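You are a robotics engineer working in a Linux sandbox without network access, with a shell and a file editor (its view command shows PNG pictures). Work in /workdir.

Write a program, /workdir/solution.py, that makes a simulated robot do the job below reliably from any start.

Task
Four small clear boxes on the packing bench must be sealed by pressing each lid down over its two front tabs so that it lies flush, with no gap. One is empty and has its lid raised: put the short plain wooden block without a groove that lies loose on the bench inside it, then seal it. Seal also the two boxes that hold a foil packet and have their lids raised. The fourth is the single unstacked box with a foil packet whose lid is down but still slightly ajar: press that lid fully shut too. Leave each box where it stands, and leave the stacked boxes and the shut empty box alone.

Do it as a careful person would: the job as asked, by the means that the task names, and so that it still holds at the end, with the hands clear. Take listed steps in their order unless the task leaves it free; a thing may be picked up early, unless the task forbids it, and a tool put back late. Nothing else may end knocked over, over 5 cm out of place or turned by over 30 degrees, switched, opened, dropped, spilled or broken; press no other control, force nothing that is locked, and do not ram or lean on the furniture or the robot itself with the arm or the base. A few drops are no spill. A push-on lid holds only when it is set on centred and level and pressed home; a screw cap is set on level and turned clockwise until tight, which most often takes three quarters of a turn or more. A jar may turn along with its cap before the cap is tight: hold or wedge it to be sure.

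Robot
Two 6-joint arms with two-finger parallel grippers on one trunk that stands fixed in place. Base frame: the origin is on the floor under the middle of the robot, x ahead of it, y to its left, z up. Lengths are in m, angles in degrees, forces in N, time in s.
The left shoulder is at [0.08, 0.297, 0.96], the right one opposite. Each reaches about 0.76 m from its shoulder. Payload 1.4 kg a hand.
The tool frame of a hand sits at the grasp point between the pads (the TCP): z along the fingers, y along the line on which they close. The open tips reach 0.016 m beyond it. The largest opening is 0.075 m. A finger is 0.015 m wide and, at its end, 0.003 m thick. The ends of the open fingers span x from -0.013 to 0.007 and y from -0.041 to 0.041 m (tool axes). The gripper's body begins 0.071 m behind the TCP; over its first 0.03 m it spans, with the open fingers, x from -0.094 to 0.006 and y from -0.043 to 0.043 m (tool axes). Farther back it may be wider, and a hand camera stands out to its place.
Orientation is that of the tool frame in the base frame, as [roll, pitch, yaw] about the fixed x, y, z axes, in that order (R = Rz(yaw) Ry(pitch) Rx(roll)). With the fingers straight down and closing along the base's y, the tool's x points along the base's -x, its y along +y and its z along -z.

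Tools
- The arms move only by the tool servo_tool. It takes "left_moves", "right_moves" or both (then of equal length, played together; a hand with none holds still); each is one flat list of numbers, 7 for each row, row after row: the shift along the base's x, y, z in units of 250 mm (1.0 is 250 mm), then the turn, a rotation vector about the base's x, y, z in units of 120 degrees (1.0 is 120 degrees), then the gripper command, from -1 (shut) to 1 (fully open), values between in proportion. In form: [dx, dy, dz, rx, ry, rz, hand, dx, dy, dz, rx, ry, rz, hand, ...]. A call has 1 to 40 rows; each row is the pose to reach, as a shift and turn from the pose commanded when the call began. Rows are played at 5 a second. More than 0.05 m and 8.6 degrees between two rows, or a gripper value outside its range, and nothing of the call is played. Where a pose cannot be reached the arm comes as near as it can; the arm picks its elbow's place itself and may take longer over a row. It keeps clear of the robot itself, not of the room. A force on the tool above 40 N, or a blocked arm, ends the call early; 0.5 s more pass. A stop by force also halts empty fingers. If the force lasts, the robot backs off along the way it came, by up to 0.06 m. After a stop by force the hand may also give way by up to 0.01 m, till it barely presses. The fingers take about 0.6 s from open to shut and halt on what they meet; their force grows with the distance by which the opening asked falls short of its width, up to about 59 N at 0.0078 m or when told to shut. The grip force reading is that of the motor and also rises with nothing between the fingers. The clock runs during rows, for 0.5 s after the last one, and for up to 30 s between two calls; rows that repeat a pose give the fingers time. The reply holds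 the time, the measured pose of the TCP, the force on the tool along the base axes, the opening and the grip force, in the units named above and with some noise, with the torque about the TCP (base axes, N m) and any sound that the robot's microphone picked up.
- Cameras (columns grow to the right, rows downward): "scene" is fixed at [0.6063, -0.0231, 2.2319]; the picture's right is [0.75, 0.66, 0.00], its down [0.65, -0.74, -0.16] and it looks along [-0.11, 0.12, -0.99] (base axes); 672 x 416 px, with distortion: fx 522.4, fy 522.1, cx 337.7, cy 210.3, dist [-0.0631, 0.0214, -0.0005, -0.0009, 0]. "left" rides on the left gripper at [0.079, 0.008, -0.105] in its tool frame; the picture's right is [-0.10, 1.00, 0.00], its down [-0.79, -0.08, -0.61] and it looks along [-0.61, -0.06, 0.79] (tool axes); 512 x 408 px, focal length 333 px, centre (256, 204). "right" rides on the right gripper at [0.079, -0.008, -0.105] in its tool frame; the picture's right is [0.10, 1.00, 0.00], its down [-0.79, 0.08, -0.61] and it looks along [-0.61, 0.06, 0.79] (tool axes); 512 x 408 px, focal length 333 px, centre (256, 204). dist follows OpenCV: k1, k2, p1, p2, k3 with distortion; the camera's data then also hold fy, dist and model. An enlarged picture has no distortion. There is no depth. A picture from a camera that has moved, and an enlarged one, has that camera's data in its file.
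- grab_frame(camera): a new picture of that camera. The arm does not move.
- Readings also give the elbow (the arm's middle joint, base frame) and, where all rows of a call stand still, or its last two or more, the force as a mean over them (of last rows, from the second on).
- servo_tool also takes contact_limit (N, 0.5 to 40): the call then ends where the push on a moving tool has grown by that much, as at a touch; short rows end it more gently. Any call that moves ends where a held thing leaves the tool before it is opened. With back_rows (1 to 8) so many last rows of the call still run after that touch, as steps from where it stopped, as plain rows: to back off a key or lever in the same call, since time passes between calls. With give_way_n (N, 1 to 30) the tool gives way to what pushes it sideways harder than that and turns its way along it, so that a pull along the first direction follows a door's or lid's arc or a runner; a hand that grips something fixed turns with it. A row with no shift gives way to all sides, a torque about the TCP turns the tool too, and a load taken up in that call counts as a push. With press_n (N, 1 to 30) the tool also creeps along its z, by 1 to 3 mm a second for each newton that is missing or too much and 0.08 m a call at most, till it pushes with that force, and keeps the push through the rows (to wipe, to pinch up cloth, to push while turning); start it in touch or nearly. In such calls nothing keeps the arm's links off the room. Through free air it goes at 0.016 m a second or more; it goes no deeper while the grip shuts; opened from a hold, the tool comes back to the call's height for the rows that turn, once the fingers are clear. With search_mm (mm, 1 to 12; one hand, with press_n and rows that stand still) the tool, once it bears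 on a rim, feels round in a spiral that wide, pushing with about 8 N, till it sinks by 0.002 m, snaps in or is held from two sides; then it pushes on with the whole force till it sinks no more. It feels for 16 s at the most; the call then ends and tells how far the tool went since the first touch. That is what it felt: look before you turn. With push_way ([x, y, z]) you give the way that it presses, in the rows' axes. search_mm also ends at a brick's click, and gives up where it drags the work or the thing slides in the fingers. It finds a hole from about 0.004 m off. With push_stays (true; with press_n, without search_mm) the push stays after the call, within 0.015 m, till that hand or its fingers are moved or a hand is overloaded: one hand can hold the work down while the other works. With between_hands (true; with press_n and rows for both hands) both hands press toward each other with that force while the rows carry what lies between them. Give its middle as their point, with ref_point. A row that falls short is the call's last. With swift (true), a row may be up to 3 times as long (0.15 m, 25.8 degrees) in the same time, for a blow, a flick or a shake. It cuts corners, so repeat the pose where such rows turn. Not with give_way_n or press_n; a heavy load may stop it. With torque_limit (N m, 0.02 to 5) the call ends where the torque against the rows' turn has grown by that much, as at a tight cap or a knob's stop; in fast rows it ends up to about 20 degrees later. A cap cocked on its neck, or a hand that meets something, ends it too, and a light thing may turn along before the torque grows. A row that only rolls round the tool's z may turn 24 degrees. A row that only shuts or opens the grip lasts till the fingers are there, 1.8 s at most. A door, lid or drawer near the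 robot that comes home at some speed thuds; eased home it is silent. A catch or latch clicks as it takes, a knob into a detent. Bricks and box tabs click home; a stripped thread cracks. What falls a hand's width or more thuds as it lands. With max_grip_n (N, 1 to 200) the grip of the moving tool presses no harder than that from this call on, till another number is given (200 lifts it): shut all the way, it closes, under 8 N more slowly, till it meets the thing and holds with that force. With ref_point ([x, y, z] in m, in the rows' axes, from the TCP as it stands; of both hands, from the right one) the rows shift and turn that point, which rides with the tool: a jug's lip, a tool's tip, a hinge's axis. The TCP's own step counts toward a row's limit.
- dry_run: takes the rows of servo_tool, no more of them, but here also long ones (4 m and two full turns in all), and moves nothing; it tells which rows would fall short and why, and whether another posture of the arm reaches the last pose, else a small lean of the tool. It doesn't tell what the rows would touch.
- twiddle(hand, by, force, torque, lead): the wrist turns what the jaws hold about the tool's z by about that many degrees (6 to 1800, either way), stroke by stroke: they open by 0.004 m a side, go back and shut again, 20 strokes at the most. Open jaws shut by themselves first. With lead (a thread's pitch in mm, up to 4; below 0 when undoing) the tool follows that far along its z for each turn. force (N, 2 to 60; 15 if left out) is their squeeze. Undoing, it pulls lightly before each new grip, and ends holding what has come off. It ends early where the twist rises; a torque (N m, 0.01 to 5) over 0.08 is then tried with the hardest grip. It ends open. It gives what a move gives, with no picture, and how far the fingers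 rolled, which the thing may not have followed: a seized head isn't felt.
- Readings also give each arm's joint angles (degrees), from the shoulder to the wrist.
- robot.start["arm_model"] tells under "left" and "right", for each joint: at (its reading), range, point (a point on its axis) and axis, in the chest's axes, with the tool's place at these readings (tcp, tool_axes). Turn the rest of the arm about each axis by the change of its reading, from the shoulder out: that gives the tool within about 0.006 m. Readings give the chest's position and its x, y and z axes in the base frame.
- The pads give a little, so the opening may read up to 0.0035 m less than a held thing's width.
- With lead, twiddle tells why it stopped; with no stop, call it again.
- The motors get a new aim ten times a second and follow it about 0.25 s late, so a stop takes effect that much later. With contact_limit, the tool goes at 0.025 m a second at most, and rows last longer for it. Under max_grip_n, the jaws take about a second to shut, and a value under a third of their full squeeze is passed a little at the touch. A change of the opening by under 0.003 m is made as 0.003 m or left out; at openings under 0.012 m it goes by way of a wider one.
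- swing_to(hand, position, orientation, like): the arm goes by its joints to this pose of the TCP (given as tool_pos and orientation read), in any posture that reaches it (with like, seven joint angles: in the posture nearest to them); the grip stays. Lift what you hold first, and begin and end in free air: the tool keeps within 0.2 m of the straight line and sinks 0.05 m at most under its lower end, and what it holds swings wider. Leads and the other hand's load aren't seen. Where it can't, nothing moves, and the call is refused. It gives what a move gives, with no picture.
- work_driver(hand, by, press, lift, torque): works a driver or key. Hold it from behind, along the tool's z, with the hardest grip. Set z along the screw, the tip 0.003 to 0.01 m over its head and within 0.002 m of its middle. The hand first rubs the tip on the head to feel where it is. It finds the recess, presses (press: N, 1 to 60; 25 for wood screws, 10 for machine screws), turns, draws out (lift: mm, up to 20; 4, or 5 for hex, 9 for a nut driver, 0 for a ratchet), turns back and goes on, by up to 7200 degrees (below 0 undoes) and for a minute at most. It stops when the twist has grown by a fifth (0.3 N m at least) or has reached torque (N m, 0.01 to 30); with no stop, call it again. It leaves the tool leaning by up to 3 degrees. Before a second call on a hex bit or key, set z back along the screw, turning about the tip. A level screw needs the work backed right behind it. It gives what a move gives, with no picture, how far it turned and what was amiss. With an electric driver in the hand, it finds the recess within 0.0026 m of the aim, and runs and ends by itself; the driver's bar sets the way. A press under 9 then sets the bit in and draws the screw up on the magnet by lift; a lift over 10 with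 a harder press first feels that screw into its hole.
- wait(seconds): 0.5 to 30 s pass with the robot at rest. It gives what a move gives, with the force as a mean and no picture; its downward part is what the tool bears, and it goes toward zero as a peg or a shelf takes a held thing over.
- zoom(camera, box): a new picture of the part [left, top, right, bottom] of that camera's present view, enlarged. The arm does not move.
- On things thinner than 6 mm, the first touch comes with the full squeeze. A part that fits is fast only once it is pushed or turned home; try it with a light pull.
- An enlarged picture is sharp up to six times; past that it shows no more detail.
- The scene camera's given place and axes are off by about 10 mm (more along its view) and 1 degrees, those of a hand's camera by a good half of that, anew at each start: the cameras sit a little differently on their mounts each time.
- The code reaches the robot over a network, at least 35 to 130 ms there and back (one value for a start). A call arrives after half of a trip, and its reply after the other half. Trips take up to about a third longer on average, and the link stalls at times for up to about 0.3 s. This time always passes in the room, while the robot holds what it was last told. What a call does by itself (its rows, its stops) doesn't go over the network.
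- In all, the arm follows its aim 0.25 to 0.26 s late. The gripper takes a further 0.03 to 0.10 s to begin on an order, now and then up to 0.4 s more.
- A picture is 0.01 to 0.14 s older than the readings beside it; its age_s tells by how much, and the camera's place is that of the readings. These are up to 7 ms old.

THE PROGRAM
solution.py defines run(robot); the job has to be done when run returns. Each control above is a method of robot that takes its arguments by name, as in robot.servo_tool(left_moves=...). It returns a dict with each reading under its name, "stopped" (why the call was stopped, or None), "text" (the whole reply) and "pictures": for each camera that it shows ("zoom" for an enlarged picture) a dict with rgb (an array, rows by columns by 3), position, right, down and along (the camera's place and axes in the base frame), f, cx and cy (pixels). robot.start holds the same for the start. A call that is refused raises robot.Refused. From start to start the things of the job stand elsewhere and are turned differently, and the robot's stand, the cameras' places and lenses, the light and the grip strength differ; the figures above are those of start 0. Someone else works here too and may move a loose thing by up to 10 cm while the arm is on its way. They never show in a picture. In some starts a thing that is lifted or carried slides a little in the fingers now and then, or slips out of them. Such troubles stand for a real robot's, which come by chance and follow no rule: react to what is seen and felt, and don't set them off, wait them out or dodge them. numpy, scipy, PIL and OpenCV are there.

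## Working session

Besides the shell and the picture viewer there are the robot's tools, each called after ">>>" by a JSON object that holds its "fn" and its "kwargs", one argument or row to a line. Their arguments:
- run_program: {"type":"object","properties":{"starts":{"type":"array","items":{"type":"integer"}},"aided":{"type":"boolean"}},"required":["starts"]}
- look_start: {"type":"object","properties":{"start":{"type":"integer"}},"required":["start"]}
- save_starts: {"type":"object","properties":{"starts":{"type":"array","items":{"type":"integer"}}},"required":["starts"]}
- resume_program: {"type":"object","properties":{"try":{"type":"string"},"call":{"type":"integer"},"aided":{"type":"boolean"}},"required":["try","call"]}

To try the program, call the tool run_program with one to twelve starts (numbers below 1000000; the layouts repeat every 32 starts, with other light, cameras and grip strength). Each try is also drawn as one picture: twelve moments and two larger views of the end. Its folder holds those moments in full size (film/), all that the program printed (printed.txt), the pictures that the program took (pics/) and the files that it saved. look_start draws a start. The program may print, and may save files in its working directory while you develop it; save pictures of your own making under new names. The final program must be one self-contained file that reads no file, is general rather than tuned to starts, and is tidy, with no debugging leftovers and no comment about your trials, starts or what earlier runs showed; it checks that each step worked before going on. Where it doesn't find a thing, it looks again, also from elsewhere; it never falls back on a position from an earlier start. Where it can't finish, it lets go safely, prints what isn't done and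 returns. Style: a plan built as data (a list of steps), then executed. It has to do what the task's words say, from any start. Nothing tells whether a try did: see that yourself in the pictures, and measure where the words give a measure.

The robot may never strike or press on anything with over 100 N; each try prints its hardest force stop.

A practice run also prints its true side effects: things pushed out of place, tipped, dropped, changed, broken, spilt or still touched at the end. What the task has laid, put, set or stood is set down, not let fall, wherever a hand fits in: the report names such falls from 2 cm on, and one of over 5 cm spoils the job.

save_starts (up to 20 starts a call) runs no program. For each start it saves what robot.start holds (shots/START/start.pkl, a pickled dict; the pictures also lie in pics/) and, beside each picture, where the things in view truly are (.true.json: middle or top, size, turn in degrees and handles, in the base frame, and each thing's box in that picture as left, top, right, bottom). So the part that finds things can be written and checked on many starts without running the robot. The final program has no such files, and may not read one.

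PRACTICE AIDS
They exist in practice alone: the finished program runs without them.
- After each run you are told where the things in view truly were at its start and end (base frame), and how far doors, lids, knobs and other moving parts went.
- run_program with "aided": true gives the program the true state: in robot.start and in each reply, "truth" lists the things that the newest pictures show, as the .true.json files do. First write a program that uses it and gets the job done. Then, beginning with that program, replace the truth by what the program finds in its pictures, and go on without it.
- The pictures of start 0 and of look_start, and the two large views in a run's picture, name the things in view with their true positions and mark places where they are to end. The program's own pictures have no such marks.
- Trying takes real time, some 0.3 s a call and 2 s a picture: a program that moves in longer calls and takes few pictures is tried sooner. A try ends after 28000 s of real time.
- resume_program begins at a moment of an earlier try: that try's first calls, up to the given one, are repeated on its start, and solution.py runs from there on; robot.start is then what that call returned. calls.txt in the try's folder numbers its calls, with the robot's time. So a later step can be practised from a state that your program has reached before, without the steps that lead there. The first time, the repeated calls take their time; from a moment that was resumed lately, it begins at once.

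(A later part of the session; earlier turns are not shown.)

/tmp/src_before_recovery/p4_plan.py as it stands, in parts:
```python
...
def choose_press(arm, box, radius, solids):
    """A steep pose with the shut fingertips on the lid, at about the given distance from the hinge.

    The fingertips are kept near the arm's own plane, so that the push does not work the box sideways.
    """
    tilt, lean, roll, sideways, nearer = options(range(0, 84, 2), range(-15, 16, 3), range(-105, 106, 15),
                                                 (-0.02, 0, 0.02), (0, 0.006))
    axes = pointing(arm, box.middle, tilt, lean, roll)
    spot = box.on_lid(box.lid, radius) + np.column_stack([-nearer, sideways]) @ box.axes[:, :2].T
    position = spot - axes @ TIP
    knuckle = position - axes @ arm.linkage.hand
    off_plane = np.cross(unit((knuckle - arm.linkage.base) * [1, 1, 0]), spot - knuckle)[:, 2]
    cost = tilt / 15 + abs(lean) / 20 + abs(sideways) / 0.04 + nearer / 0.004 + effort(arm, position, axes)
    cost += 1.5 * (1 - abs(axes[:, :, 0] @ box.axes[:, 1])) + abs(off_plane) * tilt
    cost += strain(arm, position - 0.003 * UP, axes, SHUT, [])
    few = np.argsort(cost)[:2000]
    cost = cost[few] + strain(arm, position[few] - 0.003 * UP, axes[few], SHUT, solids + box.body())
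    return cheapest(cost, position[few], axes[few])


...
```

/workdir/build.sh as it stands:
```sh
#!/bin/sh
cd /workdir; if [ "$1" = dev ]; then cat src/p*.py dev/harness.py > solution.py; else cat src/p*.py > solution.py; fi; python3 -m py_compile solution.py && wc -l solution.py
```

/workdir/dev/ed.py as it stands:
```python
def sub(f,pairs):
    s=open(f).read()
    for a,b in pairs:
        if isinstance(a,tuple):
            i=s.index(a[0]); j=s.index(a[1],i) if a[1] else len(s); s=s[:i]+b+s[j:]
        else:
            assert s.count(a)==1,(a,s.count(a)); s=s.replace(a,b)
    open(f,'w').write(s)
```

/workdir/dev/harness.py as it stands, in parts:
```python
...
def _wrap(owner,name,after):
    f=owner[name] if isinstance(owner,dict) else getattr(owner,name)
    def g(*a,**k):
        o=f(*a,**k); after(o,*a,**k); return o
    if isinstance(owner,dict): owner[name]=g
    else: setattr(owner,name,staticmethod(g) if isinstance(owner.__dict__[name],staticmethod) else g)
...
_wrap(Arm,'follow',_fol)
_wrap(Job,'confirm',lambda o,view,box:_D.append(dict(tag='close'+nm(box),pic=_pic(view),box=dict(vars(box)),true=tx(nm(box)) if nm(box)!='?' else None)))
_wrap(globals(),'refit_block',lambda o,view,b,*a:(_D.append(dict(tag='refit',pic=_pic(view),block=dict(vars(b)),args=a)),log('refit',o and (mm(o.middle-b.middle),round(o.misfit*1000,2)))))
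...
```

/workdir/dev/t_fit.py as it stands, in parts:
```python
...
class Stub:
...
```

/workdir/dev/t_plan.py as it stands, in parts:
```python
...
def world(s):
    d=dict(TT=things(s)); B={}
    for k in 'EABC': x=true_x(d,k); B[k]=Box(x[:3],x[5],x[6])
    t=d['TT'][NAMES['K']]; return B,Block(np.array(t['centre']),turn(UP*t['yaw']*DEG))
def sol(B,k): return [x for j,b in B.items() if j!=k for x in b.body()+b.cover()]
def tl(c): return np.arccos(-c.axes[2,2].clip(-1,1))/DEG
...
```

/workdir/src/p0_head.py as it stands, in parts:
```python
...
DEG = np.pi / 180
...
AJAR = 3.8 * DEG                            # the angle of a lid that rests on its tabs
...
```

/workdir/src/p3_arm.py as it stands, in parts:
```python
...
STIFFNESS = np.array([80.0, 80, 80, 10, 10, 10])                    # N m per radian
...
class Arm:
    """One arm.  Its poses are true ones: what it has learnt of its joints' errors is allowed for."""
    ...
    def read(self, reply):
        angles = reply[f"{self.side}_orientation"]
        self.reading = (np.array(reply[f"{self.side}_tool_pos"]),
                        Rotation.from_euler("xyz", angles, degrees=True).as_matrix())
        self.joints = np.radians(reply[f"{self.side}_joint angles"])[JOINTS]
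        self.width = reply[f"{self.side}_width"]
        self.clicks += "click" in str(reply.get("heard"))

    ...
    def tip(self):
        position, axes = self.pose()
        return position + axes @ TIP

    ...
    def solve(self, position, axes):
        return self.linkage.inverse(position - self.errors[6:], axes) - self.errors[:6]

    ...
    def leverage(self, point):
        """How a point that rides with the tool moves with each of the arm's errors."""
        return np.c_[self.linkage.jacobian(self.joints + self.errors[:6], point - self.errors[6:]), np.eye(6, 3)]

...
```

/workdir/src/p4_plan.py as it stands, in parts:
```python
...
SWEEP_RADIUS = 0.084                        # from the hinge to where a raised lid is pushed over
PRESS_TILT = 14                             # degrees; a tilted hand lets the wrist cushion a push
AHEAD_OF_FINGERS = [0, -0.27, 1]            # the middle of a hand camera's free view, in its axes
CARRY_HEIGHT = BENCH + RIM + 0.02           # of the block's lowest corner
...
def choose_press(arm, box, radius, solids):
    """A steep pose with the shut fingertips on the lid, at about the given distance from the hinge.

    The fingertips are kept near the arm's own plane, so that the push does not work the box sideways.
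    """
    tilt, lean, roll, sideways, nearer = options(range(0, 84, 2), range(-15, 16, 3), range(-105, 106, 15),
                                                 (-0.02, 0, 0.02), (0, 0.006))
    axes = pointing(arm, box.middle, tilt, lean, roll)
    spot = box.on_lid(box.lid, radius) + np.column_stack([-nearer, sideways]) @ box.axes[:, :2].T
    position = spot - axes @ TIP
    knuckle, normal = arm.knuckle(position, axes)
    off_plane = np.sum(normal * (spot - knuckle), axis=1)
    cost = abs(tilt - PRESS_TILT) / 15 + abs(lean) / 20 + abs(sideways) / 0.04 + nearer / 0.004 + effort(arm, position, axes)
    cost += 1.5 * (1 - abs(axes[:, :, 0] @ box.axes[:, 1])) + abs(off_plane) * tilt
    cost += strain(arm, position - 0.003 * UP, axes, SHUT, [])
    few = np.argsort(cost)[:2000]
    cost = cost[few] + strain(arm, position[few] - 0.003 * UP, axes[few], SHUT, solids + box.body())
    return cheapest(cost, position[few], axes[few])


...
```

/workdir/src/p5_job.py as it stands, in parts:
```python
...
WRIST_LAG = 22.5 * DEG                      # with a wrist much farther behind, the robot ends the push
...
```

View /workdir/pics/t.png

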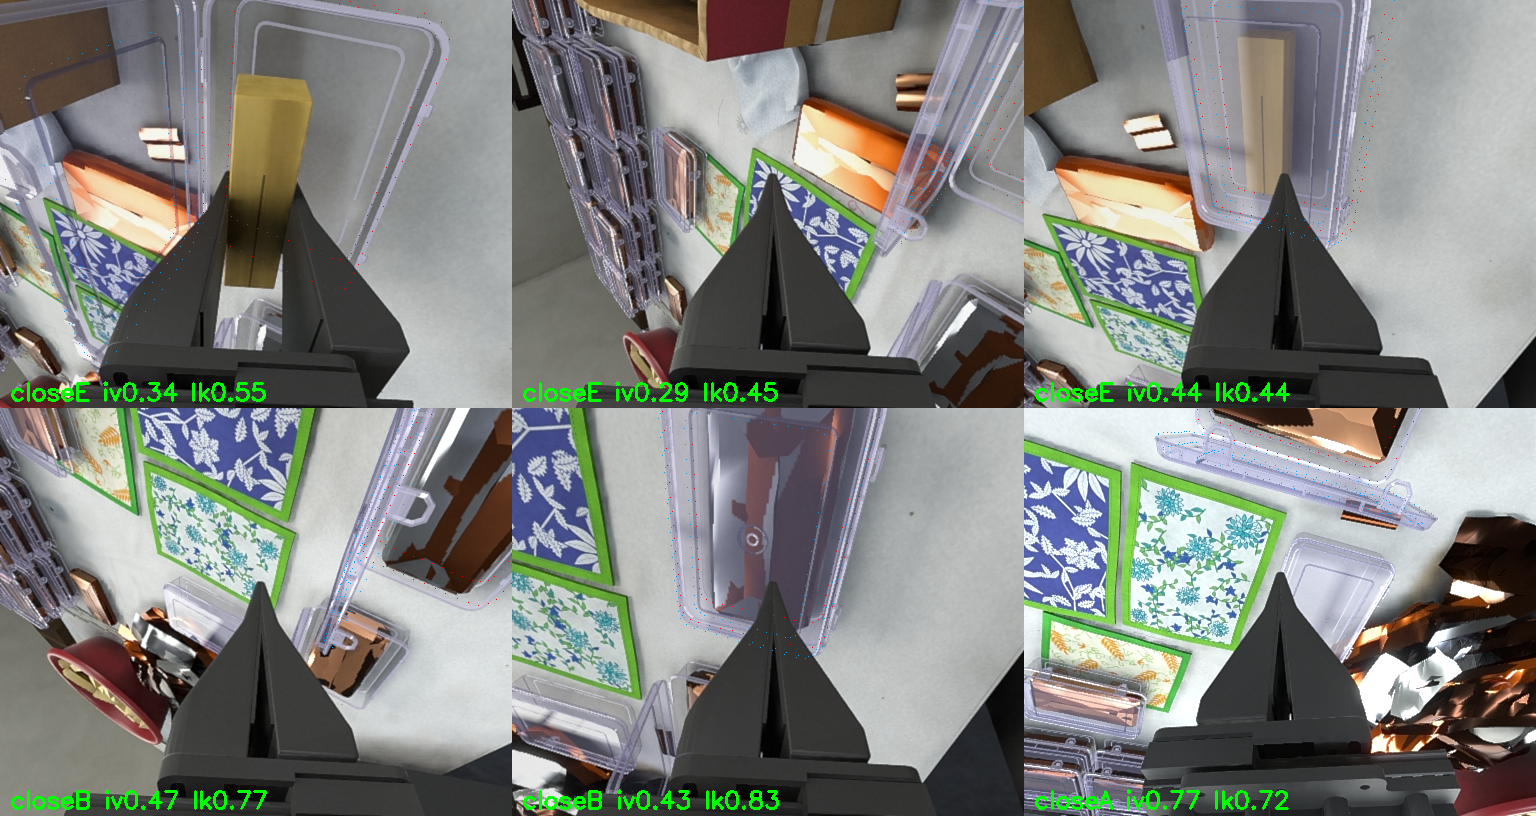

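```bash
cd /workdir && awk '$1>10 && $1<58' runs/020_start89/log.txt | cut -c1-200 | grep -v " box "; for d in runs/01[2467]_* runs/020_*; do echo -n "$d "; grep -m1 "MOVED K" $d/log.txt; done 2>/dev/null
```

```text
 10.4 blocks [([18, 27, 0], 0.2, 0.0)]
 10.4 >> done: look over the bench
 21.9 fit E tint 0.004 0.47 d [-17  -7   0] [4.9 0.6 3.9] lid 84.1 dist 0.29 dep 67
 21.9   insp right err (array([13, 25,  0]), 1.2, 85.0) dq [-0.7  0.1  0.7  0.9  4.   2.5] [10 30  4] mount [-2 -4  6]
 21.9 blocks []
 26.7 blocks [([24, 36, -1], 1.5, 1.0)]
 30.3 blocks [([18, 29, 0], 1.5, 0.6)]
 33.1   edge right [ 0.234 -0.05   0.805] off [-1  0  0] [ 0.2  0.1 -0.2] tilt 0 lag [-0.1  0.9 -0.2 -0.1 -0.2 -0.3] F [-0.9, 0.3, 1.1]
 34.3   edge right [ 0.238 -0.05   0.791] off [-3 -1 -1] [-0.5  0.7  0.1] tilt 0 lag [-0.2  0.5 -0.2 -0.5 -0.  -0.4] F [-2.6, -1.8, 1.2]
 35.5   edge right [ 0.241 -0.05   0.781] off [2 2 0] [ 0.5 -0.5  0.2] tilt 0 lag [-0.2  0.7 -0.3  0.1 -0.  -0.3] F [-1.0, 1.6, -0.6]
 35.5 refit (array([ 4, -2, -1]), np.float64(0.79))
 37.3    MOVED K [0 3 0] z 0.771
 38.5    MOVED K [-2 -2 43] z 0.814
 38.5 refit (array([-10,  -1,  -1]), np.float64(0.24))
 38.5 held [10 -1 11] change [10 -1  1] [-0.  -0.3 -0. ] misfit 0.2 w 0.024
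 43.5    MOVED K [ 91 -69   4] z 0.818
 43.5 refit (array([0, 1, 1]), np.float64(0.28))
 43.5 held [11  0 11] change [1 0 0] [-0. -0.  0.] misfit 0.3 w 0.024
 45.3    MOVED K [31 -4  2] z 0.82
 45.3   edge right [ 0.346 -0.137  0.832] off [-2 -2  0] [-0.3 -0.4 -0.6] tilt 25 lag [-0.2  0.2 -0.6 -0.3 -0.3 -0. ] F [-3.9, -1.8, 0.5]
 45.3 refit (array([ 0,  0, -1]), np.float64(0.28))
 45.3 held [11  0 11] change [0 0 1] [-0.  -0.8  0. ] misfit 0.3 w 0.024
 46.8    MOVED K [  6   5 -10] z 0.81
 46.8   edge right [ 0.345 -0.137  0.818] off [5 2 4] [ 0.4 -0.7 -0.2] tilt 25 lag [-0.2  0.3  0.2 -0.6 -0.4 -0.3] F [-3.2, -0.1, 1.2]
 48.2    MOVED K [ -4  -3 -21] z 0.789
 48.2   edge right [ 0.345 -0.137  0.802] off [ 0 -1 -1] [-0.1  0.1  0. ] tilt 25 lag [ 0.   0.   0.3 -0.5 -0.3 -0.1] F [-1.0, 0.5, 2.0]
 49.4    MOVED K [ 0  0 -9] z 0.78
 49.4   edge right [ 0.345 -0.137  0.79 ] off [0 0 2] [-0.   0.   0.2] tilt 25 lag [-0.   0.6  0.4 -1.2 -0.3  0.1] F [0.6, 0.5, 1.8]
 51.1    MOVED K [ 0  0 -5] z 0.775
runs/012_start22  39.5    MOVED K [-3 -1 49] z 0.82
runs/012_start4  38.1    MOVED K [-1  4  0] z 0.771
runs/014_start22  42.1    MOVED K [72 92 43] z 0.814
runs/014_start25  42.0    MOVED K [ 38 -67  45] z 0.816
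runs/014_start3 322.9    MOVED K [ 2 -2  0] z 0.771
runs/014_start9  43.7    MOVED K [ 40 -92  47] z 0.818
runs/016_start12 135.2    MOVED K [84 59 52] z 0.823
runs/016_start31  43.8    MOVED K [ -18 -168   49] z 0.82
runs/016_start67  44.8    MOVED K [ 80 -98  40] z 0.811
runs/016_start86  41.3    MOVED K [69 95 53] z 0.824
runs/017_start118  37.9    MOVED K [-6  4  3] z 0.774
runs/017_start32  38.3    MOVED K [1 3 0] z 0.771
runs/017_start53  95.3    MOVED K [-2 -1 42] z 0.813
runs/017_start57  36.6    MOVED K [-3  0 45] z 0.816
runs/017_start62  34.9    MOVED K [-2 -4  0] z 0.771
runs/017_start63 109.8    MOVED K [ 0 -1 38] z 0.809
runs/020_start150  38.5    MOVED K [-3 -2 44] z 0.815
runs/020_start40  38.0    MOVED K [-3 -2 40] z 0.811
runs/020_start49  38.0    MOVED K [-2  1 43] z 0.814
runs/020_start56  42.0    MOVED K [ 0  2 45] z 0.816
runs/020_start60  39.6    MOVED K [1 1 4] z 0.775
runs/020_start89  37.3    MOVED K [0 3 0] z 0.771
```

```bash
cd /workdir && cat > dev/t_press.py <<'E'
import sys; sys.argv=['x']
exec(open('/workdir/dev/t_plan.py').read().split("if __name__")[0])
for s in range(32):
    r=Stub(s); arms=[Arm(r,k) for k in ('left','right')]; B,K=world(s); o='%2d'%s
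    for k in 'EABC': B[k].lid=AJAR
    for k in 'EC':
        a,c=min(((a,choose_press(a,B[k],.074,sol(B,k))) for a in arms),key=lambda x:x[1].cost)
        a.joints=a.solve(c.position,c.axes); give=-a.leverage(a.tip())[2,:6]/STIFFNESS
        o+=' | %s %s t%2.0f elb%3.0f Fmax%3.0f d%.3f'%(k,a.side[0],tl(c),(a.joints[2]-a.linkage.zeros[2])/DEG,WRIST_LAG/abs(give).max(),np.linalg.norm((B[k].middle-a.linkage.base)[:2]))
    print(o)
E
python3 dev/t_press.py; for d in runs/01[67]_* runs/020_*; do echo -n "${d#runs/} "; awk '/edge/{t=$0; sub(/.*tilt /,"",t); sub(/ .*/,"",t)} /push tip/{n++} /STOP stopped/{n++} /done: press/{printf "%s@%s ",n,t; n=0}' $d/log.txt; echo; done
```

```text
 0 | E r t30 elb 23 Fmax 30 d0.673 | C l t38 elb 21 Fmax 24 d0.705
 1 | E l t24 elb 15 Fmax 55 d0.596 | C l t49 elb 19 Fmax 19 d0.751
 2 | E r t19 elb 14 Fmax 43 d0.636 | C l t49 elb 21 Fmax 19 d0.748
 3 | E l t14 elb 36 Fmax 63 d0.535 | C l t61 elb 15 Fmax 17 d0.784
 4 | E r t14 elb 50 Fmax 55 d0.573 | C l t36 elb 17 Fmax 25 d0.702
 5 | E r t 4 elb114 Fmax 87 d0.331 | C l t51 elb 18 Fmax 19 d0.758
 6 | E r t 4 elb115 Fmax 87 d0.326 | C l t59 elb 17 Fmax 17 d0.778
 7 | E r t 8 elb119 Fmax 84 d0.319 | C l t59 elb 17 Fmax 17 d0.777
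 8 | E r t17 elb 13 Fmax 48 d0.628 | C l t47 elb 14 Fmax 20 d0.746
 9 | E r t14 elb120 Fmax122 d0.285 | C r t47 elb 22 Fmax 20 d0.736
10 | E r t14 elb 38 Fmax 55 d0.593 | C l t38 elb 23 Fmax 24 d0.704
11 | E r t14 elb 43 Fmax 54 d0.586 | C l t40 elb 19 Fmax 23 d0.715
12 | E l t14 elb 28 Fmax 62 d0.543 | C l t49 elb 15 Fmax 19 d0.754
13 | E r t14 elb 47 Fmax 55 d0.578 | C l t40 elb 21 Fmax 23 d0.713
14 | E l t14 elb 67 Fmax 71 d0.474 | C l t43 elb 21 Fmax 21 d0.731
15 | E r t25 elb 20 Fmax 36 d0.650 | C l t49 elb 21 Fmax 19 d0.748
16 | E l t14 elb 18 Fmax 61 d0.550 | C l t43 elb 19 Fmax 21 d0.732
17 | E l t14 elb 14 Fmax 60 d0.553 | C l t47 elb 19 Fmax 20 d0.746
18 | E r t17 elb 24 Fmax 48 d0.620 | C l t53 elb 14 Fmax 18 d0.763
19 | E r t14 elb 57 Fmax 55 d0.559 | C l t36 elb 21 Fmax 25 d0.698
20 | E l t14 elb 21 Fmax 54 d0.604 | C l t47 elb 14 Fmax 20 d0.748
21 | E r t10 elb105 Fmax 99 d0.360 | C r t59 elb 19 Fmax 17 d0.776
22 | E l t14 elb 28 Fmax 62 d0.542 | C l t47 elb 22 Fmax 20 d0.743
23 | E l t14 elb 53 Fmax 67 d0.505 | C l t51 elb 14 Fmax 19 d0.761
24 | E r t14 elb111 Fmax107 d0.326 | C l t49 elb 17 Fmax 19 d0.753
25 | E l t14 elb 37 Fmax 63 d0.530 | C l t45 elb 20 Fmax 21 d0.738
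26 | E r t14 elb 38 Fmax 55 d0.594 | C l t34 elb 15 Fmax 27 d0.695
27 | E l t16 elb 14 Fmax 59 d0.564 | C l t57 elb 18 Fmax 18 d0.773
28 | E r t 8 elb119 Fmax 84 d0.316 | C l t47 elb 18 Fmax 20 d0.746
29 | E l t14 elb 29 Fmax 62 d0.541 | C l t47 elb 18 Fmax 20 d0.747
30 | E r t23 elb 14 Fmax 39 d0.647 | C l t47 elb 17 Fmax 20 d0.744
31 | E r t14 elb123 Fmax129 d0.275 | C r t49 elb 16 Fmax 19 d0.748
016_start12 3@0 3@0 3@0 
016_start31 2@0 2@0 2@6 3@57 
016_start67 2@0 1@0 3@0 3@69 
016_start86 2@0 2@0 2@0 3@47 
017_start118 2@0 1@0 1@0 1@47 
017_start32 1@30 2@0 1@0 1@36 
017_start53 2@0 1@0 1@0 1@59 
017_start57 1@0 2@0 2@0 1@45 
017_start62 2@27 1@0 1@0 1@47 
017_start63 1@0 1@0 1@4 1@51 
020_start150 1@14 1@14 1@10 1@49 
020_start40 1@17 1@14 2@14 1@51 
020_start49 1@14 2@14 1@8 3@45 
020_start56 2@14 1@14 1@8 2@51 
020_start60 2@12 1@14 1@14 1@45 
020_start89 2@14 1@14 1@10 2@45 
```

```bash
cd /workdir && cat > /tmp/e.py <<'E'
exec(open('dev/ed.py').read())
sub('src/p4_plan.py',[
("    cost = abs(tilt - PRESS_TILT) / 15 + abs(lean) / 20","    cost = tilt / 15 + abs(lean) / 20"),
("PRESS_TILT = 14                             # degrees; a tilted hand lets the wrist cushion a push\n",""),
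])
sub('dev/harness.py',[("_wrap(Job,'confirm',lambda o,view,box:","_wrap(globals(),'has_moved',lambda o,view,box:")])
E
python3 /tmp/e.py; ./build.sh dev
```

```text
1423 solution.py
```

>>> {"fn": "run_program", "kwargs": {
  "starts": [1281,2562,7687,12813,64015,320020]
}}

```text
start 1281: the program ran to its end; ended at 208 s after 119 calls; force stops 1, the hardest at 40 N; side effects: none; picture: runs/021_start1281/film.png
truly, at the start (base frame, m): highest block of the red basin middle [0.424, 0.029, 0.771], turned 83.0 degrees; reserve clear box top [0.605, 0.059, 0.763], turned -46.0 degrees; reserve clear box lid middle [0.644, 0.097, 0.841], turned to 85.0 degrees (shut 0.0, open 175.0); top box of the fourth front stack from the left li middle [0.369, 0.44, 0.841], turned to 80.0 degrees (shut 0.0, open 175.0); top box of the third front stack from the left lid middle [0.493, 0.258, 0.841], turned to 80.0 degrees (shut 0.0, open 175.0); single packed box lid middle [0.773, 0.535, 0.801], turned to 3.8 degrees (shut 0.0, open 175.0); boxed foil packet middle [0.334, 0.411, 0.775], turned -51.0 degrees; top box of the fourth front stack from the left middle [0.33, 0.408, 0.773], turned -51.0 degrees; boxed foil packet middle [0.453, 0.225, 0.775], turned -51.0 degrees; top box of the third front stack from the left middle [0.454, 0.225, 0.773], turned -51.0 degrees; long foil scrap middle [0.341, 0.527, 0.761], its own corners [[0.313, 0.539, 0.76], [0.351, 0.499, 0.76], [0.368, 0.515, 0.76], [0.33, 0.555, 0.76]], 100% lying open; empty clear box lid middle [0.433, 0.582, 0.794], turned to 0.0 degrees (shut 0.0, open 175.0); teal flowered mat middle [0.524, 0.481, 0.762], its own corners [[0.405, 0.481, 0.762], [0.487, 0.369, 0.762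], [0.641, 0.48, 0.762], [0.559, 0.593, 0.762]], 100% lying open; empty clear box middle [0.432, 0.582, 0.774], turned -142.0 degrees; used foil sheet middle [0.258, 0.656, 0.777], its own corners [[0.182, 0.66, 0.771], [0.272, 0.577, 0.763], [0.325, 0.648, 0.785], [0.25, 0.737, 0.79]], 100% lying open; blue flowered mat middle [0.618, 0.364, 0.762], its own corners [[0.5, 0.369, 0.762], [0.585, 0.252, 0.762], [0.735, 0.359, 0.762], [0.649, 0.476, 0.762]], 100% lying open
truly, at the end (base frame, m): highest block of the red basin middle [0.612, 0.066, 0.775], turned 139.0 degrees; reserve clear box top [0.602, 0.059, 0.763], turned -46.0 degrees; reserve clear box lid middle [0.601, 0.059, 0.794], turned to -0.0 degrees (shut 0.0, open 175.0); top box of the fourth front stack from the left li middle [0.33, 0.408, 0.794], turned to -0.0 degrees (shut 0.0, open 175.0); top box of the third front stack from the left lid middle [0.454, 0.226, 0.794], turned to -0.0 degrees (shut 0.0, open 175.0); single packed box lid middle [0.775, 0.539, 0.797], turned to -0.0 degrees (shut 0.0, open 175.0); used foil sheet middle [0.258, 0.656, 0.777], its own corners [[0.182, 0.66, 0.771], [0.272, 0.577, 0.763], [0.325, 0.648, 0.785], [0.25, 0.737, 0.79]], 100% lying open; used foil sheet middle [0.183, 0.705, 0.761], its own corners [[0.224, 0.795, 0.776], [0.095, 0.664, 0.737], [0.141, 0.616, 0.747], [0.27, 0.746, 0.788]], 100% lying open; used foil sheet middle [0.278, 0.718, 0.799], its own corners [[0.203, 0.681, 0.771], [0.336, 0.642, 0.803], [0.391, 0.739, 0.807], [0.187, 0.811, 0.814]], 90% lying open; used foil sheet middle [0.19, 0.819, 0.799], its own corners [[0.175, 0.767, 0.799], [0.245, 0.81, 0.805], [0.217, 0.878, 0.788], [0.109, 0.819, 0.796]], 96% lying open; used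 foil sheet middle [0.31, 0.758, 0.813], its own corners [[0.215, 0.759, 0.805], [0.386, 0.706, 0.812], [0.416, 0.76, 0.816], [0.219, 0.821, 0.811]], 99% lying open; long foil scrap middle [0.341, 0.527, 0.761], its own corners [[0.313, 0.539, 0.76], [0.351, 0.499, 0.76], [0.368, 0.515, 0.76], [0.33, 0.555, 0.76]], 100% lying open; boxed foil packet middle [0.333, 0.411, 0.775], turned -51.0 degrees; top box of the fourth front stack from the left middle [0.329, 0.408, 0.773], turned -51.0 degrees; used foil sheet middle [0.382, 0.702, 0.821], its own corners [[0.351, 0.664, 0.824], [0.417, 0.691, 0.828], [0.42, 0.747, 0.83], [0.339, 0.708, 0.822]], 100% lying open; long dark foil sheet across the heap's middle middle [0.332, 0.798, 0.819], its own corners [[0.213, 0.818, 0.816], [0.408, 0.718, 0.812], [0.462, 0.782, 0.816], [0.239, 0.879, 0.832]], 92% lying open
truly, parts that move: reserve clear box lid turns from 0 (shut) to 175 (open) degrees: 85 at the start, -0 to 85 on the way, -0 at the end; top box of the fourth front stack from the left li turns from 0 (shut) to 175 (open) degrees: 80 at the start, -0 to 80 on the way, -0 at the end; top box of the third front stack from the left lid turns from 0 (shut) to 175 (open) degrees: 80 at the start, -0 to 80 on the way, -0 at the end; single packed box lid turns from 0 (shut) to 175 (open) degrees: 3.8 at the start, -0 to 3.8 on the way, -0 at the end; empty clear box lid turns from 0 (shut) to 175 (open) degrees: 0 at the start, 0 to 0 on the way, 0 at the end; stacked clear box lid turns from 0 (shut) to 175 (open) degrees: -0 at the start, -0 to -0 on the way, -0 at the end; stacked clear box lid turns from 0 (shut) to 175 (open) degrees: -0 at the start, -0 to -0 on the way, -0 at the end; stacked clear box lid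 turns from 0 (shut) to 175 (open) degrees: -0 at the start, -0 to -0 on the way, -0 at the end
the left arm did not finish its move (stopped in row 4 (left hand): the force on the tool passed its limit at 40 N (the readings are from after the stop); the commanded pose is now the measured one)
END {}
real 322 cpu 34

start 2562: the program ran to its end; ended at 224 s after 120 calls; force stops 0; side effects: none; picture: runs/021_start2562/film.png
truly, at the start (base frame, m): highest block of the red basin middle [0.569, -0.209, 0.771], turned 89.0 degrees; reserve clear box top [0.661, -0.09, 0.763], turned -49.0 degrees; reserve clear box lid middle [0.701, -0.055, 0.841], turned to 85.0 degrees (shut 0.0, open 175.0); top box of the fourth front stack from the left li middle [0.402, 0.268, 0.841], turned to 80.0 degrees (shut 0.0, open 175.0); top box of the third front stack from the left lid middle [0.531, 0.089, 0.841], turned to 80.0 degrees (shut 0.0, open 175.0); single packed box lid middle [0.803, 0.374, 0.801], turned to 3.8 degrees (shut 0.0, open 175.0); boxed foil packet middle [0.367, 0.238, 0.775], turned -49.0 degrees; top box of the fourth front stack from the left middle [0.363, 0.235, 0.773], turned -49.0 degrees; long foil scrap middle [0.371, 0.354, 0.761], its own corners [[0.344, 0.365, 0.76], [0.382, 0.326, 0.76], [0.399, 0.342, 0.76], [0.36, 0.381, 0.76]], 100% lying open; boxed foil packet middle [0.492, 0.055, 0.775], turned -49.0 degrees; top box of the third front stack from the left middle [0.492, 0.055, 0.773], turned -49.0 degrees; empty clear box lid middle [0.461, 0.411, 0.794], turned to 0.0 degrees (shut 0.0, open 175.0); empty clear box middle [0.461, 0.412, 0.774], turned -140.0 degrees; used foil sheet middle [0.284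, 0.481, 0.777], its own corners [[0.209, 0.482, 0.771], [0.301, 0.402, 0.763], [0.352, 0.475, 0.785], [0.274, 0.562, 0.79]], 100% lying open; teal flowered mat middle [0.556, 0.313, 0.762], its own corners [[0.437, 0.31, 0.762], [0.522, 0.2, 0.762], [0.673, 0.316, 0.762], [0.588, 0.426, 0.762]], 100% lying open; used foil sheet middle [0.408, 0.53, 0.821], its own corners [[0.378, 0.491, 0.824], [0.442, 0.52, 0.828], [0.444, 0.577, 0.83], [0.364, 0.534, 0.822]], 100% lying open
truly, at the end (base frame, m): highest block of the red basin middle [0.667, -0.088, 0.775], turned 131.0 degrees; reserve clear box top [0.661, -0.09, 0.763], turned -49.0 degrees; reserve clear box lid middle [0.66, -0.09, 0.794], turned to -0.0 degrees (shut 0.0, open 175.0); top box of the fourth front stack from the left li middle [0.364, 0.235, 0.794], turned to -0.0 degrees (shut 0.0, open 175.0); top box of the third front stack from the left lid middle [0.493, 0.056, 0.794], turned to -0.0 degrees (shut 0.0, open 175.0); single packed box lid middle [0.807, 0.387, 0.797], turned to -0.0 degrees (shut 0.0, open 175.0); used foil sheet middle [0.212, 0.642, 0.799], its own corners [[0.199, 0.589, 0.799], [0.268, 0.635, 0.805], [0.237, 0.701, 0.788], [0.132, 0.64, 0.796]], 96% lying open; used foil sheet middle [0.208, 0.528, 0.761], its own corners [[0.247, 0.618, 0.776], [0.122, 0.484, 0.737], [0.169, 0.437, 0.747], [0.294, 0.571, 0.788]], 100% lying open; used foil sheet middle [0.187, 0.691, 0.786], its own corners [[0.181, 0.635, 0.81], [0.251, 0.683, 0.797], [0.211, 0.773, 0.784], [0.1, 0.695, 0.787]], 92% lying open; used foil sheet middle [0.07, 0.737, 0.788], its own corners [[-0.02, 0.733, 0.816], [0.099, 0.669, 0.77], [0.155, 0.744, 0.766], [0.041, 0.802, 0.775]], 89% lying open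; used foil sheet middle [0.12, 0.724, 0.782], its own corners [[0.125, 0.782, 0.77], [0.062, 0.719, 0.795], [0.111, 0.665, 0.781], [0.177, 0.729, 0.767]], 100% lying open; used foil sheet middle [0.303, 0.543, 0.799], its own corners [[0.229, 0.504, 0.771], [0.364, 0.469, 0.803], [0.416, 0.567, 0.807], [0.209, 0.633, 0.814]], 90% lying open; used foil sheet middle [0.284, 0.481, 0.777], its own corners [[0.209, 0.482, 0.771], [0.301, 0.402, 0.763], [0.352, 0.475, 0.785], [0.274, 0.562, 0.79]], 100% lying open; used foil sheet middle [0.334, 0.584, 0.813], its own corners [[0.239, 0.583, 0.805], [0.412, 0.534, 0.812], [0.44, 0.589, 0.816], [0.241, 0.644, 0.811]], 99% lying open; long dark foil sheet across the heap's middle middle [0.355, 0.625, 0.819], its own corners [[0.235, 0.641, 0.816], [0.433, 0.547, 0.812], [0.485, 0.613, 0.816], [0.259, 0.703, 0.832]], 92% lying open; used foil sheet middle [0.159, 0.791, 0.789], its own corners [[0.079, 0.771, 0.788], [0.24, 0.783, 0.778], [0.239, 0.811, 0.787], [0.078, 0.8, 0.78]], 91% lying open
truly, parts that move: reserve clear box lid turns from 0 (shut) to 175 (open) degrees: 85 at the start, -0 to 85 on the way, -0 at the end; top box of the fourth front stack from the left li turns from 0 (shut) to 175 (open) degrees: 80 at the start, -0 to 80 on the way, -0 at the end; top box of the third front stack from the left lid turns from 0 (shut) to 175 (open) degrees: 80 at the start, -0 to 80 on the way, -0 at the end; single packed box lid turns from 0 (shut) to 175 (open) degrees: 3.8 at the start, -0 to 3.8 on the way, -0 at the end; empty clear box lid turns from 0 (shut) to 175 (open) degrees: 0 at the start, 0 to 0 on the way, 0 at the end; stacked clear box lid turns from 0 (shut) to 175 (open) degrees: -0 at the start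, -0 to -0 on the way, -0 at the end; stacked clear box lid turns from 0 (shut) to 175 (open) degrees: -0 at the start, -0 to -0 on the way, -0 at the end; stacked clear box lid turns from 0 (shut) to 175 (open) degrees: -0 at the start, -0 to -0 on the way, -0 at the end
END {}
real 342 cpu 33

start 7687: the program ran to its end; ended at 239 s after 131 calls; force stops 0; side effects: none; picture: runs/021_start7687/film.png
truly, at the start (base frame, m): highest block of the red basin middle [0.22, -0.099, 0.771], turned -118.0 degrees; reserve clear box top [0.375, -0.25, 0.763], turned -89.0 degrees; reserve clear box lid middle [0.429, -0.249, 0.841], turned to 85.0 degrees (shut 0.0, open 175.0); top box of the fourth front stack from the left li middle [0.407, 0.191, 0.841], turned to 80.0 degrees (shut 0.0, open 175.0); top box of the third front stack from the left lid middle [0.39, -0.029, 0.841], turned to 80.0 degrees (shut 0.0, open 175.0); single packed box lid middle [0.782, 0.015, 0.801], turned to 3.8 degrees (shut 0.0, open 175.0); boxed foil packet middle [0.339, -0.03, 0.775], turned -89.0 degrees; reserve clear box middle [0.373, -0.25, 0.773], turned -89.0 degrees; top box of the third front stack from the left middle [0.339, -0.03, 0.773], turned -89.0 degrees; boxed foil packet middle [0.361, 0.19, 0.775], turned -89.0 degrees; top box of the fourth front stack from the left middle [0.355, 0.19, 0.773], turned -89.0 degrees; square foil scrap middle [0.474, -0.22, 0.763], its own corners [[0.486, -0.202, 0.76], [0.453, -0.212, 0.76], [0.461, -0.239, 0.764], [0.494, -0.229, 0.765]], 100% lying open; loose foil packet middle [0.5, -0.155, 0.771], turned 0.0 degrees; half-round grooved block middle [0.588, -0.317, 0.9], turned 158.0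 degrees; grooved block middle [0.601, -0.288, 0.869], turned -1.0 degrees; half-round grooved block middle [0.586, -0.346, 0.882], turned 147.0 degrees
truly, at the end (base frame, m): highest block of the red basin middle [0.381, -0.254, 0.775], turned -88.0 degrees; reserve clear box top [0.375, -0.25, 0.763], turned -89.0 degrees; reserve clear box lid middle [0.374, -0.25, 0.794], turned to -0.0 degrees (shut 0.0, open 175.0); top box of the fourth front stack from the left li middle [0.356, 0.19, 0.794], turned to -0.0 degrees (shut 0.0, open 175.0); top box of the third front stack from the left lid middle [0.34, -0.03, 0.794], turned to -0.0 degrees (shut 0.0, open 175.0); single packed box lid middle [0.788, 0.013, 0.797], turned to -0.0 degrees (shut 0.0, open 175.0)
truly, parts that move: reserve clear box lid turns from 0 (shut) to 175 (open) degrees: 85 at the start, -0 to 85 on the way, -0 at the end; top box of the fourth front stack from the left li turns from 0 (shut) to 175 (open) degrees: 80 at the start, -0 to 80 on the way, -0 at the end; top box of the third front stack from the left lid turns from 0 (shut) to 175 (open) degrees: 80 at the start, -0 to 80 on the way, -0 at the end; single packed box lid turns from 0 (shut) to 175 (open) degrees: 3.8 at the start, -0 to 3.8 on the way, -0 at the end; empty clear box lid turns from 0 (shut) to 175 (open) degrees: 0 at the start, 0 to 0 on the way, 0 at the end; stacked clear box lid turns from 0 (shut) to 175 (open) degrees: -0 at the start, -0 to -0 on the way, -0 at the end; stacked clear box lid turns from 0 (shut) to 175 (open) degrees: -0 at the start, -0 to -0 on the way, -0 at the end; stacked clear box lid turns from 0 (shut) to 175 (open) degrees: -0 at the start, -0 to -0 on the way, -0 at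 the end
could not press home the lid of the ajar box: the box does not seem to be where it was
END {}
real 398 cpu 40

start 12813: the program ran to its end; ended at 199 s after 115 calls; force stops 0; side effects: none; picture: runs/021_start12813/film.png
truly, at the start (base frame, m): highest block of the red basin middle [0.553, -0.282, 0.771], turned -100.0 degrees; reserve clear box top [0.613, -0.13, 0.763], turned -51.0 degrees; reserve clear box lid middle [0.655, -0.096, 0.841], turned to 85.0 degrees (shut 0.0, open 175.0); top box of the fourth front stack from the left li middle [0.367, 0.237, 0.841], turned to 80.0 degrees (shut 0.0, open 175.0); top box of the third front stack from the left lid middle [0.49, 0.053, 0.841], turned to 80.0 degrees (shut 0.0, open 175.0); single packed box lid middle [0.772, 0.328, 0.801], turned to 3.8 degrees (shut 0.0, open 175.0); boxed foil packet middle [0.332, 0.208, 0.775], turned -51.0 degrees; top box of the fourth front stack from the left middle [0.328, 0.205, 0.773], turned -51.0 degrees; boxed foil packet middle [0.449, 0.021, 0.775], turned -51.0 degrees; top box of the third front stack from the left middle [0.45, 0.021, 0.773], turned -51.0 degrees; long foil scrap middle [0.34, 0.324, 0.761], its own corners [[0.313, 0.336, 0.76], [0.35, 0.296, 0.76], [0.367, 0.312, 0.76], [0.329, 0.352, 0.76]], 100% lying open; empty clear box lid middle [0.432, 0.378, 0.794], turned to 0.0 degrees (shut 0.0, open 175.0); teal flowered mat middle [0.523, 0.276, 0.762], its own corners [[0.404, 0.278, 0.762], [0.485, 0.165, 0.762], [0.64, 0.275, 0.762], [0.559, 0.388, 0.762]], 100% lying open; empty clear box middle [0.432, 0.379, 0.774], turned -142.0 degrees; blue flowered mat middle [0.616, 0.158, 0.762], its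 own corners [[0.498, 0.164, 0.762], [0.582, 0.046, 0.762], [0.732, 0.153, 0.762], [0.648, 0.271, 0.762]], 100% lying open; used foil sheet middle [0.258, 0.454, 0.777], its own corners [[0.183, 0.459, 0.771], [0.272, 0.375, 0.763], [0.325, 0.446, 0.785], [0.251, 0.535, 0.79]], 100% lying open
truly, at the end (base frame, m): highest block of the red basin middle [0.613, -0.133, 0.775], turned -52.0 degrees; reserve clear box top [0.613, -0.13, 0.763], turned -51.0 degrees; reserve clear box lid middle [0.612, -0.131, 0.794], turned to -0.0 degrees (shut 0.0, open 175.0); top box of the fourth front stack from the left li middle [0.328, 0.206, 0.794], turned to -0.0 degrees (shut 0.0, open 175.0); top box of the third front stack from the left lid middle [0.45, 0.022, 0.794], turned to -0.0 degrees (shut 0.0, open 175.0); single packed box lid middle [0.781, 0.337, 0.797], turned to -0.0 degrees (shut 0.0, open 175.0); used foil sheet middle [0.192, 0.618, 0.799], its own corners [[0.176, 0.565, 0.799], [0.247, 0.609, 0.805], [0.219, 0.676, 0.788], [0.111, 0.619, 0.796]], 96% lying open; used foil sheet middle [0.169, 0.667, 0.786], its own corners [[0.161, 0.612, 0.81], [0.232, 0.657, 0.797], [0.196, 0.749, 0.784], [0.082, 0.675, 0.787]], 92% lying open; used foil sheet middle [0.184, 0.504, 0.761], its own corners [[0.226, 0.593, 0.776], [0.096, 0.464, 0.737], [0.141, 0.415, 0.747], [0.271, 0.544, 0.788]], 100% lying open; used foil sheet middle [0.279, 0.516, 0.799], its own corners [[0.203, 0.48, 0.771], [0.337, 0.439, 0.803], [0.392, 0.535, 0.807], [0.189, 0.609, 0.814]], 90% lying open; used foil sheet middle [0.102, 0.703, 0.782], its own corners [[0.11, 0.761, 0.77], [0.044, 0.701, 0.795], [0.092, 0.645, 0.781], [0.16, 0.706, 0.767]], 100% lying open; used foil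 sheet middle [0.053, 0.718, 0.788], its own corners [[-0.037, 0.718, 0.816], [0.08, 0.649, 0.77], [0.139, 0.722, 0.766], [0.027, 0.784, 0.775]], 89% lying open; used foil sheet middle [0.311, 0.555, 0.813], its own corners [[0.216, 0.558, 0.805], [0.387, 0.502, 0.812], [0.417, 0.556, 0.816], [0.221, 0.619, 0.811]], 99% lying open; used foil sheet middle [0.258, 0.454, 0.777], its own corners [[0.183, 0.459, 0.771], [0.272, 0.375, 0.763], [0.325, 0.446, 0.785], [0.251, 0.535, 0.79]], 100% lying open; long dark foil sheet across the heap's middle middle [0.334, 0.596, 0.819], its own corners [[0.215, 0.616, 0.816], [0.409, 0.515, 0.812], [0.463, 0.578, 0.816], [0.241, 0.677, 0.832]], 92% lying open; used foil sheet middle [0.144, 0.769, 0.789], its own corners [[0.063, 0.752, 0.788], [0.225, 0.758, 0.778], [0.225, 0.786, 0.787], [0.064, 0.781, 0.78]], 91% lying open
truly, parts that move: reserve clear box lid turns from 0 (shut) to 175 (open) degrees: 85 at the start, -0 to 85 on the way, -0 at the end; top box of the fourth front stack from the left li turns from 0 (shut) to 175 (open) degrees: 80 at the start, -0 to 80 on the way, -0 at the end; top box of the third front stack from the left lid turns from 0 (shut) to 175 (open) degrees: 80 at the start, -0 to 80 on the way, -0 at the end; single packed box lid turns from 0 (shut) to 175 (open) degrees: 3.8 at the start, -0 to 3.8 on the way, -0 at the end; empty clear box lid turns from 0 (shut) to 175 (open) degrees: 0 at the start, 0 to 0 on the way, 0 at the end; stacked clear box lid turns from 0 (shut) to 175 (open) degrees: -0 at the start, -0 to -0 on the way, -0 at the end; stacked clear box lid turns from 0 (shut) to 175 (open) degrees: -0 at the start, -0 to -0 on the way, -0 at the end; stacked clear box lid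 turns from 0 (shut) to 175 (open) degrees: -0 at the start, -0 to -0 on the way, -0 at the end
END {}
real 313 cpu 32

start 64015: the program ran to its end; ended at 245 s after 123 calls; force stops 0; side effects: none; picture: runs/021_start64015/film.png
truly, at the start (base frame, m): highest block of the red basin middle [0.506, -0.126, 0.771], turned 113.0 degrees; reserve clear box top [0.673, -0.084, 0.763], turned -47.0 degrees; reserve clear box lid middle [0.713, -0.047, 0.841], turned to 85.0 degrees (shut 0.0, open 175.0); top box of the fourth front stack from the left li middle [0.404, 0.267, 0.841], turned to 80.0 degrees (shut 0.0, open 175.0); top box of the third front stack from the left lid middle [0.539, 0.091, 0.841], turned to 80.0 degrees (shut 0.0, open 175.0); single packed box lid middle [0.802, 0.384, 0.801], turned to 3.8 degrees (shut 0.0, open 175.0); boxed foil packet middle [0.37, 0.236, 0.775], turned -47.0 degrees; top box of the fourth front stack from the left middle [0.367, 0.232, 0.773], turned -47.0 degrees; long foil scrap middle [0.371, 0.352, 0.761], its own corners [[0.343, 0.362, 0.76], [0.383, 0.324, 0.76], [0.399, 0.341, 0.76], [0.359, 0.379, 0.76]], 100% lying open; empty clear box lid middle [0.46, 0.412, 0.794], turned to 0.0 degrees (shut 0.0, open 175.0); empty clear box middle [0.459, 0.412, 0.774], turned -138.0 degrees; used foil sheet middle [0.281, 0.476, 0.777], its own corners [[0.205, 0.475, 0.771], [0.3, 0.398, 0.763], [0.348, 0.472, 0.785], [0.268, 0.557, 0.79]], 100% lying open; boxed foil packet middle [0.5, 0.056, 0.775], turned -47.0 degrees; top box of the third front stack from the left middle [0.501, 0.057, 0.773], turned -47.0 degrees; teal flowered mat middle [0.557, 0.316, 0.762], its own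 corners [[0.438, 0.31, 0.762], [0.526, 0.202, 0.762], [0.673, 0.322, 0.762], [0.585, 0.43, 0.762]], 100% lying open; crumpled foil wad middle [0.378, 0.494, 0.774], turned 8.0 degrees
truly, at the end (base frame, m): highest block of the red basin middle [0.685, -0.073, 0.775], turned -53.0 degrees; reserve clear box top [0.677, -0.083, 0.763], turned -47.0 degrees; reserve clear box lid middle [0.676, -0.084, 0.794], turned to -0.0 degrees (shut 0.0, open 175.0); top box of the fourth front stack from the left li middle [0.367, 0.233, 0.794], turned to -0.0 degrees (shut 0.0, open 175.0); top box of the third front stack from the left lid middle [0.501, 0.057, 0.794], turned to -0.0 degrees (shut 0.0, open 175.0); single packed box lid middle [0.802, 0.392, 0.797], turned to -0.0 degrees (shut 0.0, open 175.0); used foil sheet middle [0.204, 0.635, 0.799], its own corners [[0.192, 0.581, 0.799], [0.259, 0.629, 0.805], [0.227, 0.695, 0.788], [0.123, 0.63, 0.796]], 96% lying open; used foil sheet middle [0.203, 0.521, 0.761], its own corners [[0.239, 0.612, 0.776], [0.118, 0.475, 0.737], [0.167, 0.429, 0.747], [0.288, 0.567, 0.788]], 100% lying open; used foil sheet middle [0.178, 0.683, 0.786], its own corners [[0.173, 0.627, 0.81], [0.241, 0.677, 0.797], [0.199, 0.766, 0.784], [0.09, 0.685, 0.787]], 92% lying open; used foil sheet middle [0.059, 0.726, 0.788], its own corners [[-0.031, 0.72, 0.816], [0.09, 0.659, 0.77], [0.144, 0.735, 0.766], [0.028, 0.79, 0.775]], 89% lying open; used foil sheet middle [0.109, 0.714, 0.782], its own corners [[0.112, 0.772, 0.77], [0.051, 0.708, 0.795], [0.102, 0.655, 0.781], [0.166, 0.721, 0.767]], 100% lying open; used foil sheet middle [0.297, 0.539, 0.799], its own corners [[0.224, 0.498, 0.771], [0.36, 0.466, 0.803], [0.409, 0.566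, 0.807], [0.201, 0.626, 0.814]], 90% lying open; used foil sheet middle [0.281, 0.476, 0.777], its own corners [[0.205, 0.475, 0.771], [0.3, 0.398, 0.763], [0.348, 0.472, 0.785], [0.268, 0.557, 0.79]], 100% lying open; used foil sheet middle [0.327, 0.58, 0.813], its own corners [[0.232, 0.576, 0.805], [0.406, 0.533, 0.812], [0.433, 0.588, 0.816], [0.233, 0.638, 0.811]], 99% lying open; used foil sheet middle [0.146, 0.783, 0.789], its own corners [[0.067, 0.76, 0.788], [0.227, 0.777, 0.778], [0.226, 0.805, 0.787], [0.065, 0.789, 0.78]], 91% lying open; long dark foil sheet across the heap's middle middle [0.347, 0.622, 0.819], its own corners [[0.227, 0.635, 0.816], [0.427, 0.547, 0.812], [0.477, 0.614, 0.816], [0.249, 0.697, 0.832]], 92% lying open
truly, parts that move: reserve clear box lid turns from 0 (shut) to 175 (open) degrees: 85 at the start, -0 to 85 on the way, -0 at the end; top box of the fourth front stack from the left li turns from 0 (shut) to 175 (open) degrees: 80 at the start, -0 to 80 on the way, -0 at the end; top box of the third front stack from the left lid turns from 0 (shut) to 175 (open) degrees: 80 at the start, -0 to 80 on the way, -0 at the end; single packed box lid turns from 0 (shut) to 175 (open) degrees: 3.8 at the start, -0 to 3.8 on the way, -0 at the end; empty clear box lid turns from 0 (shut) to 175 (open) degrees: 0 at the start, 0 to 0 on the way, 0 at the end; stacked clear box lid turns from 0 (shut) to 175 (open) degrees: -0 at the start, -0 to -0 on the way, -0 at the end; stacked clear box lid turns from 0 (shut) to 175 (open) degrees: -0 at the start, -0 to -0 on the way, -0 at the end; stacked clear box lid turns from 0 (shut) to 175 (open) degrees: -0 at the start, -0 to -0 on the way, -0 at the end
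END {}
real 374 cpu 33

start 320020: the program ran to its end; ended at 263 s after 144 calls; force stops 0; side effects: none; picture: runs/021_start320020/film.png
truly, at the start (base frame, m): highest block of the red basin middle [0.544, -0.103, 0.771], turned 39.0 degrees; reserve clear box top [0.612, 0.056, 0.763], turned -52.0 degrees; reserve clear box lid middle [0.654, 0.089, 0.841], turned to 85.0 degrees (shut 0.0, open 175.0); top box of the fourth front stack from the left li middle [0.371, 0.426, 0.841], turned to 80.0 degrees (shut 0.0, open 175.0); top box of the third front stack from the left lid middle [0.491, 0.241, 0.841], turned to 80.0 degrees (shut 0.0, open 175.0); single packed box lid middle [0.777, 0.512, 0.801], turned to 3.8 degrees (shut 0.0, open 175.0); boxed foil packet middle [0.335, 0.398, 0.775], turned -52.0 degrees; top box of the fourth front stack from the left middle [0.331, 0.395, 0.773], turned -52.0 degrees; boxed foil packet middle [0.451, 0.209, 0.775], turned -52.0 degrees; long foil scrap middle [0.344, 0.514, 0.761], its own corners [[0.317, 0.526, 0.76], [0.354, 0.485, 0.76], [0.371, 0.501, 0.76], [0.334, 0.542, 0.76]], 100% lying open; top box of the third front stack from the left middle [0.451, 0.209, 0.773], turned -52.0 degrees; empty clear box lid middle [0.438, 0.567, 0.794], turned to 0.0 degrees (shut 0.0, open 175.0); teal flowered mat middle [0.527, 0.463, 0.762], its own corners [[0.408, 0.466, 0.762], [0.487, 0.353, 0.762], [0.644, 0.461, 0.762], [0.564, 0.575, 0.762]], 100% lying open; empty clear box middle [0.437, 0.567, 0.774], turned -143.0 degrees; blue flowered mat middle [0.619, 0.345, 0.762], its own corners [[0.5, 0.352, 0.762], [0.583, 0.233, 0.762], [0.735, 0.338, 0.762], [0.652, 0.457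, 0.762]], 100% lying open; loose foil packet middle [0.654, 0.207, 0.771], turned 37.0 degrees
truly, at the end (base frame, m): highest block of the red basin middle [0.619, 0.063, 0.775], turned -52.0 degrees; reserve clear box top [0.612, 0.055, 0.763], turned -52.0 degrees; reserve clear box lid middle [0.611, 0.054, 0.794], turned to -0.0 degrees (shut 0.0, open 175.0); top box of the fourth front stack from the left li middle [0.331, 0.395, 0.794], turned to -0.0 degrees (shut 0.0, open 175.0); top box of the third front stack from the left lid middle [0.452, 0.21, 0.794], turned to -0.0 degrees (shut 0.0, open 175.0); single packed box lid middle [0.78, 0.516, 0.797], turned to -0.0 degrees (shut 0.0, open 175.0); long foil scrap middle [0.344, 0.514, 0.761], its own corners [[0.317, 0.526, 0.76], [0.354, 0.485, 0.76], [0.371, 0.501, 0.76], [0.334, 0.542, 0.76]], 100% lying open; boxed foil packet middle [0.335, 0.398, 0.775], turned -52.0 degrees; top box of the fourth front stack from the left middle [0.331, 0.395, 0.773], turned -52.0 degrees
truly, parts that move: reserve clear box lid turns from 0 (shut) to 175 (open) degrees: 85 at the start, -0 to 85 on the way, -0 at the end; top box of the fourth front stack from the left li turns from 0 (shut) to 175 (open) degrees: 80 at the start, -0 to 80 on the way, -0 at the end; top box of the third front stack from the left lid turns from 0 (shut) to 175 (open) degrees: 80 at the start, -0 to 80 on the way, -0 at the end; single packed box lid turns from 0 (shut) to 175 (open) degrees: 3.8 at the start, -0 to 3.8 on the way, -0 at the end; empty clear box lid turns from 0 (shut) to 175 (open) degrees: 0 at the start, 0 to 0 on the way, 0 at the end; stacked clear box lid turns from 0 (shut) to 175 (open) degrees: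 -0 at the start, -0 to -0 on the way, -0 at the end; stacked clear box lid turns from 0 (shut) to 175 (open) degrees: -0 at the start, -0 to -0 on the way, -0 at the end; stacked clear box lid turns from 0 (shut) to 175 (open) degrees: -0 at the start, -0 to -0 on the way, -0 at the end
could not put the block into the empty box: the box does not seem to be where it was
END {}
real 400 cpu 43
```

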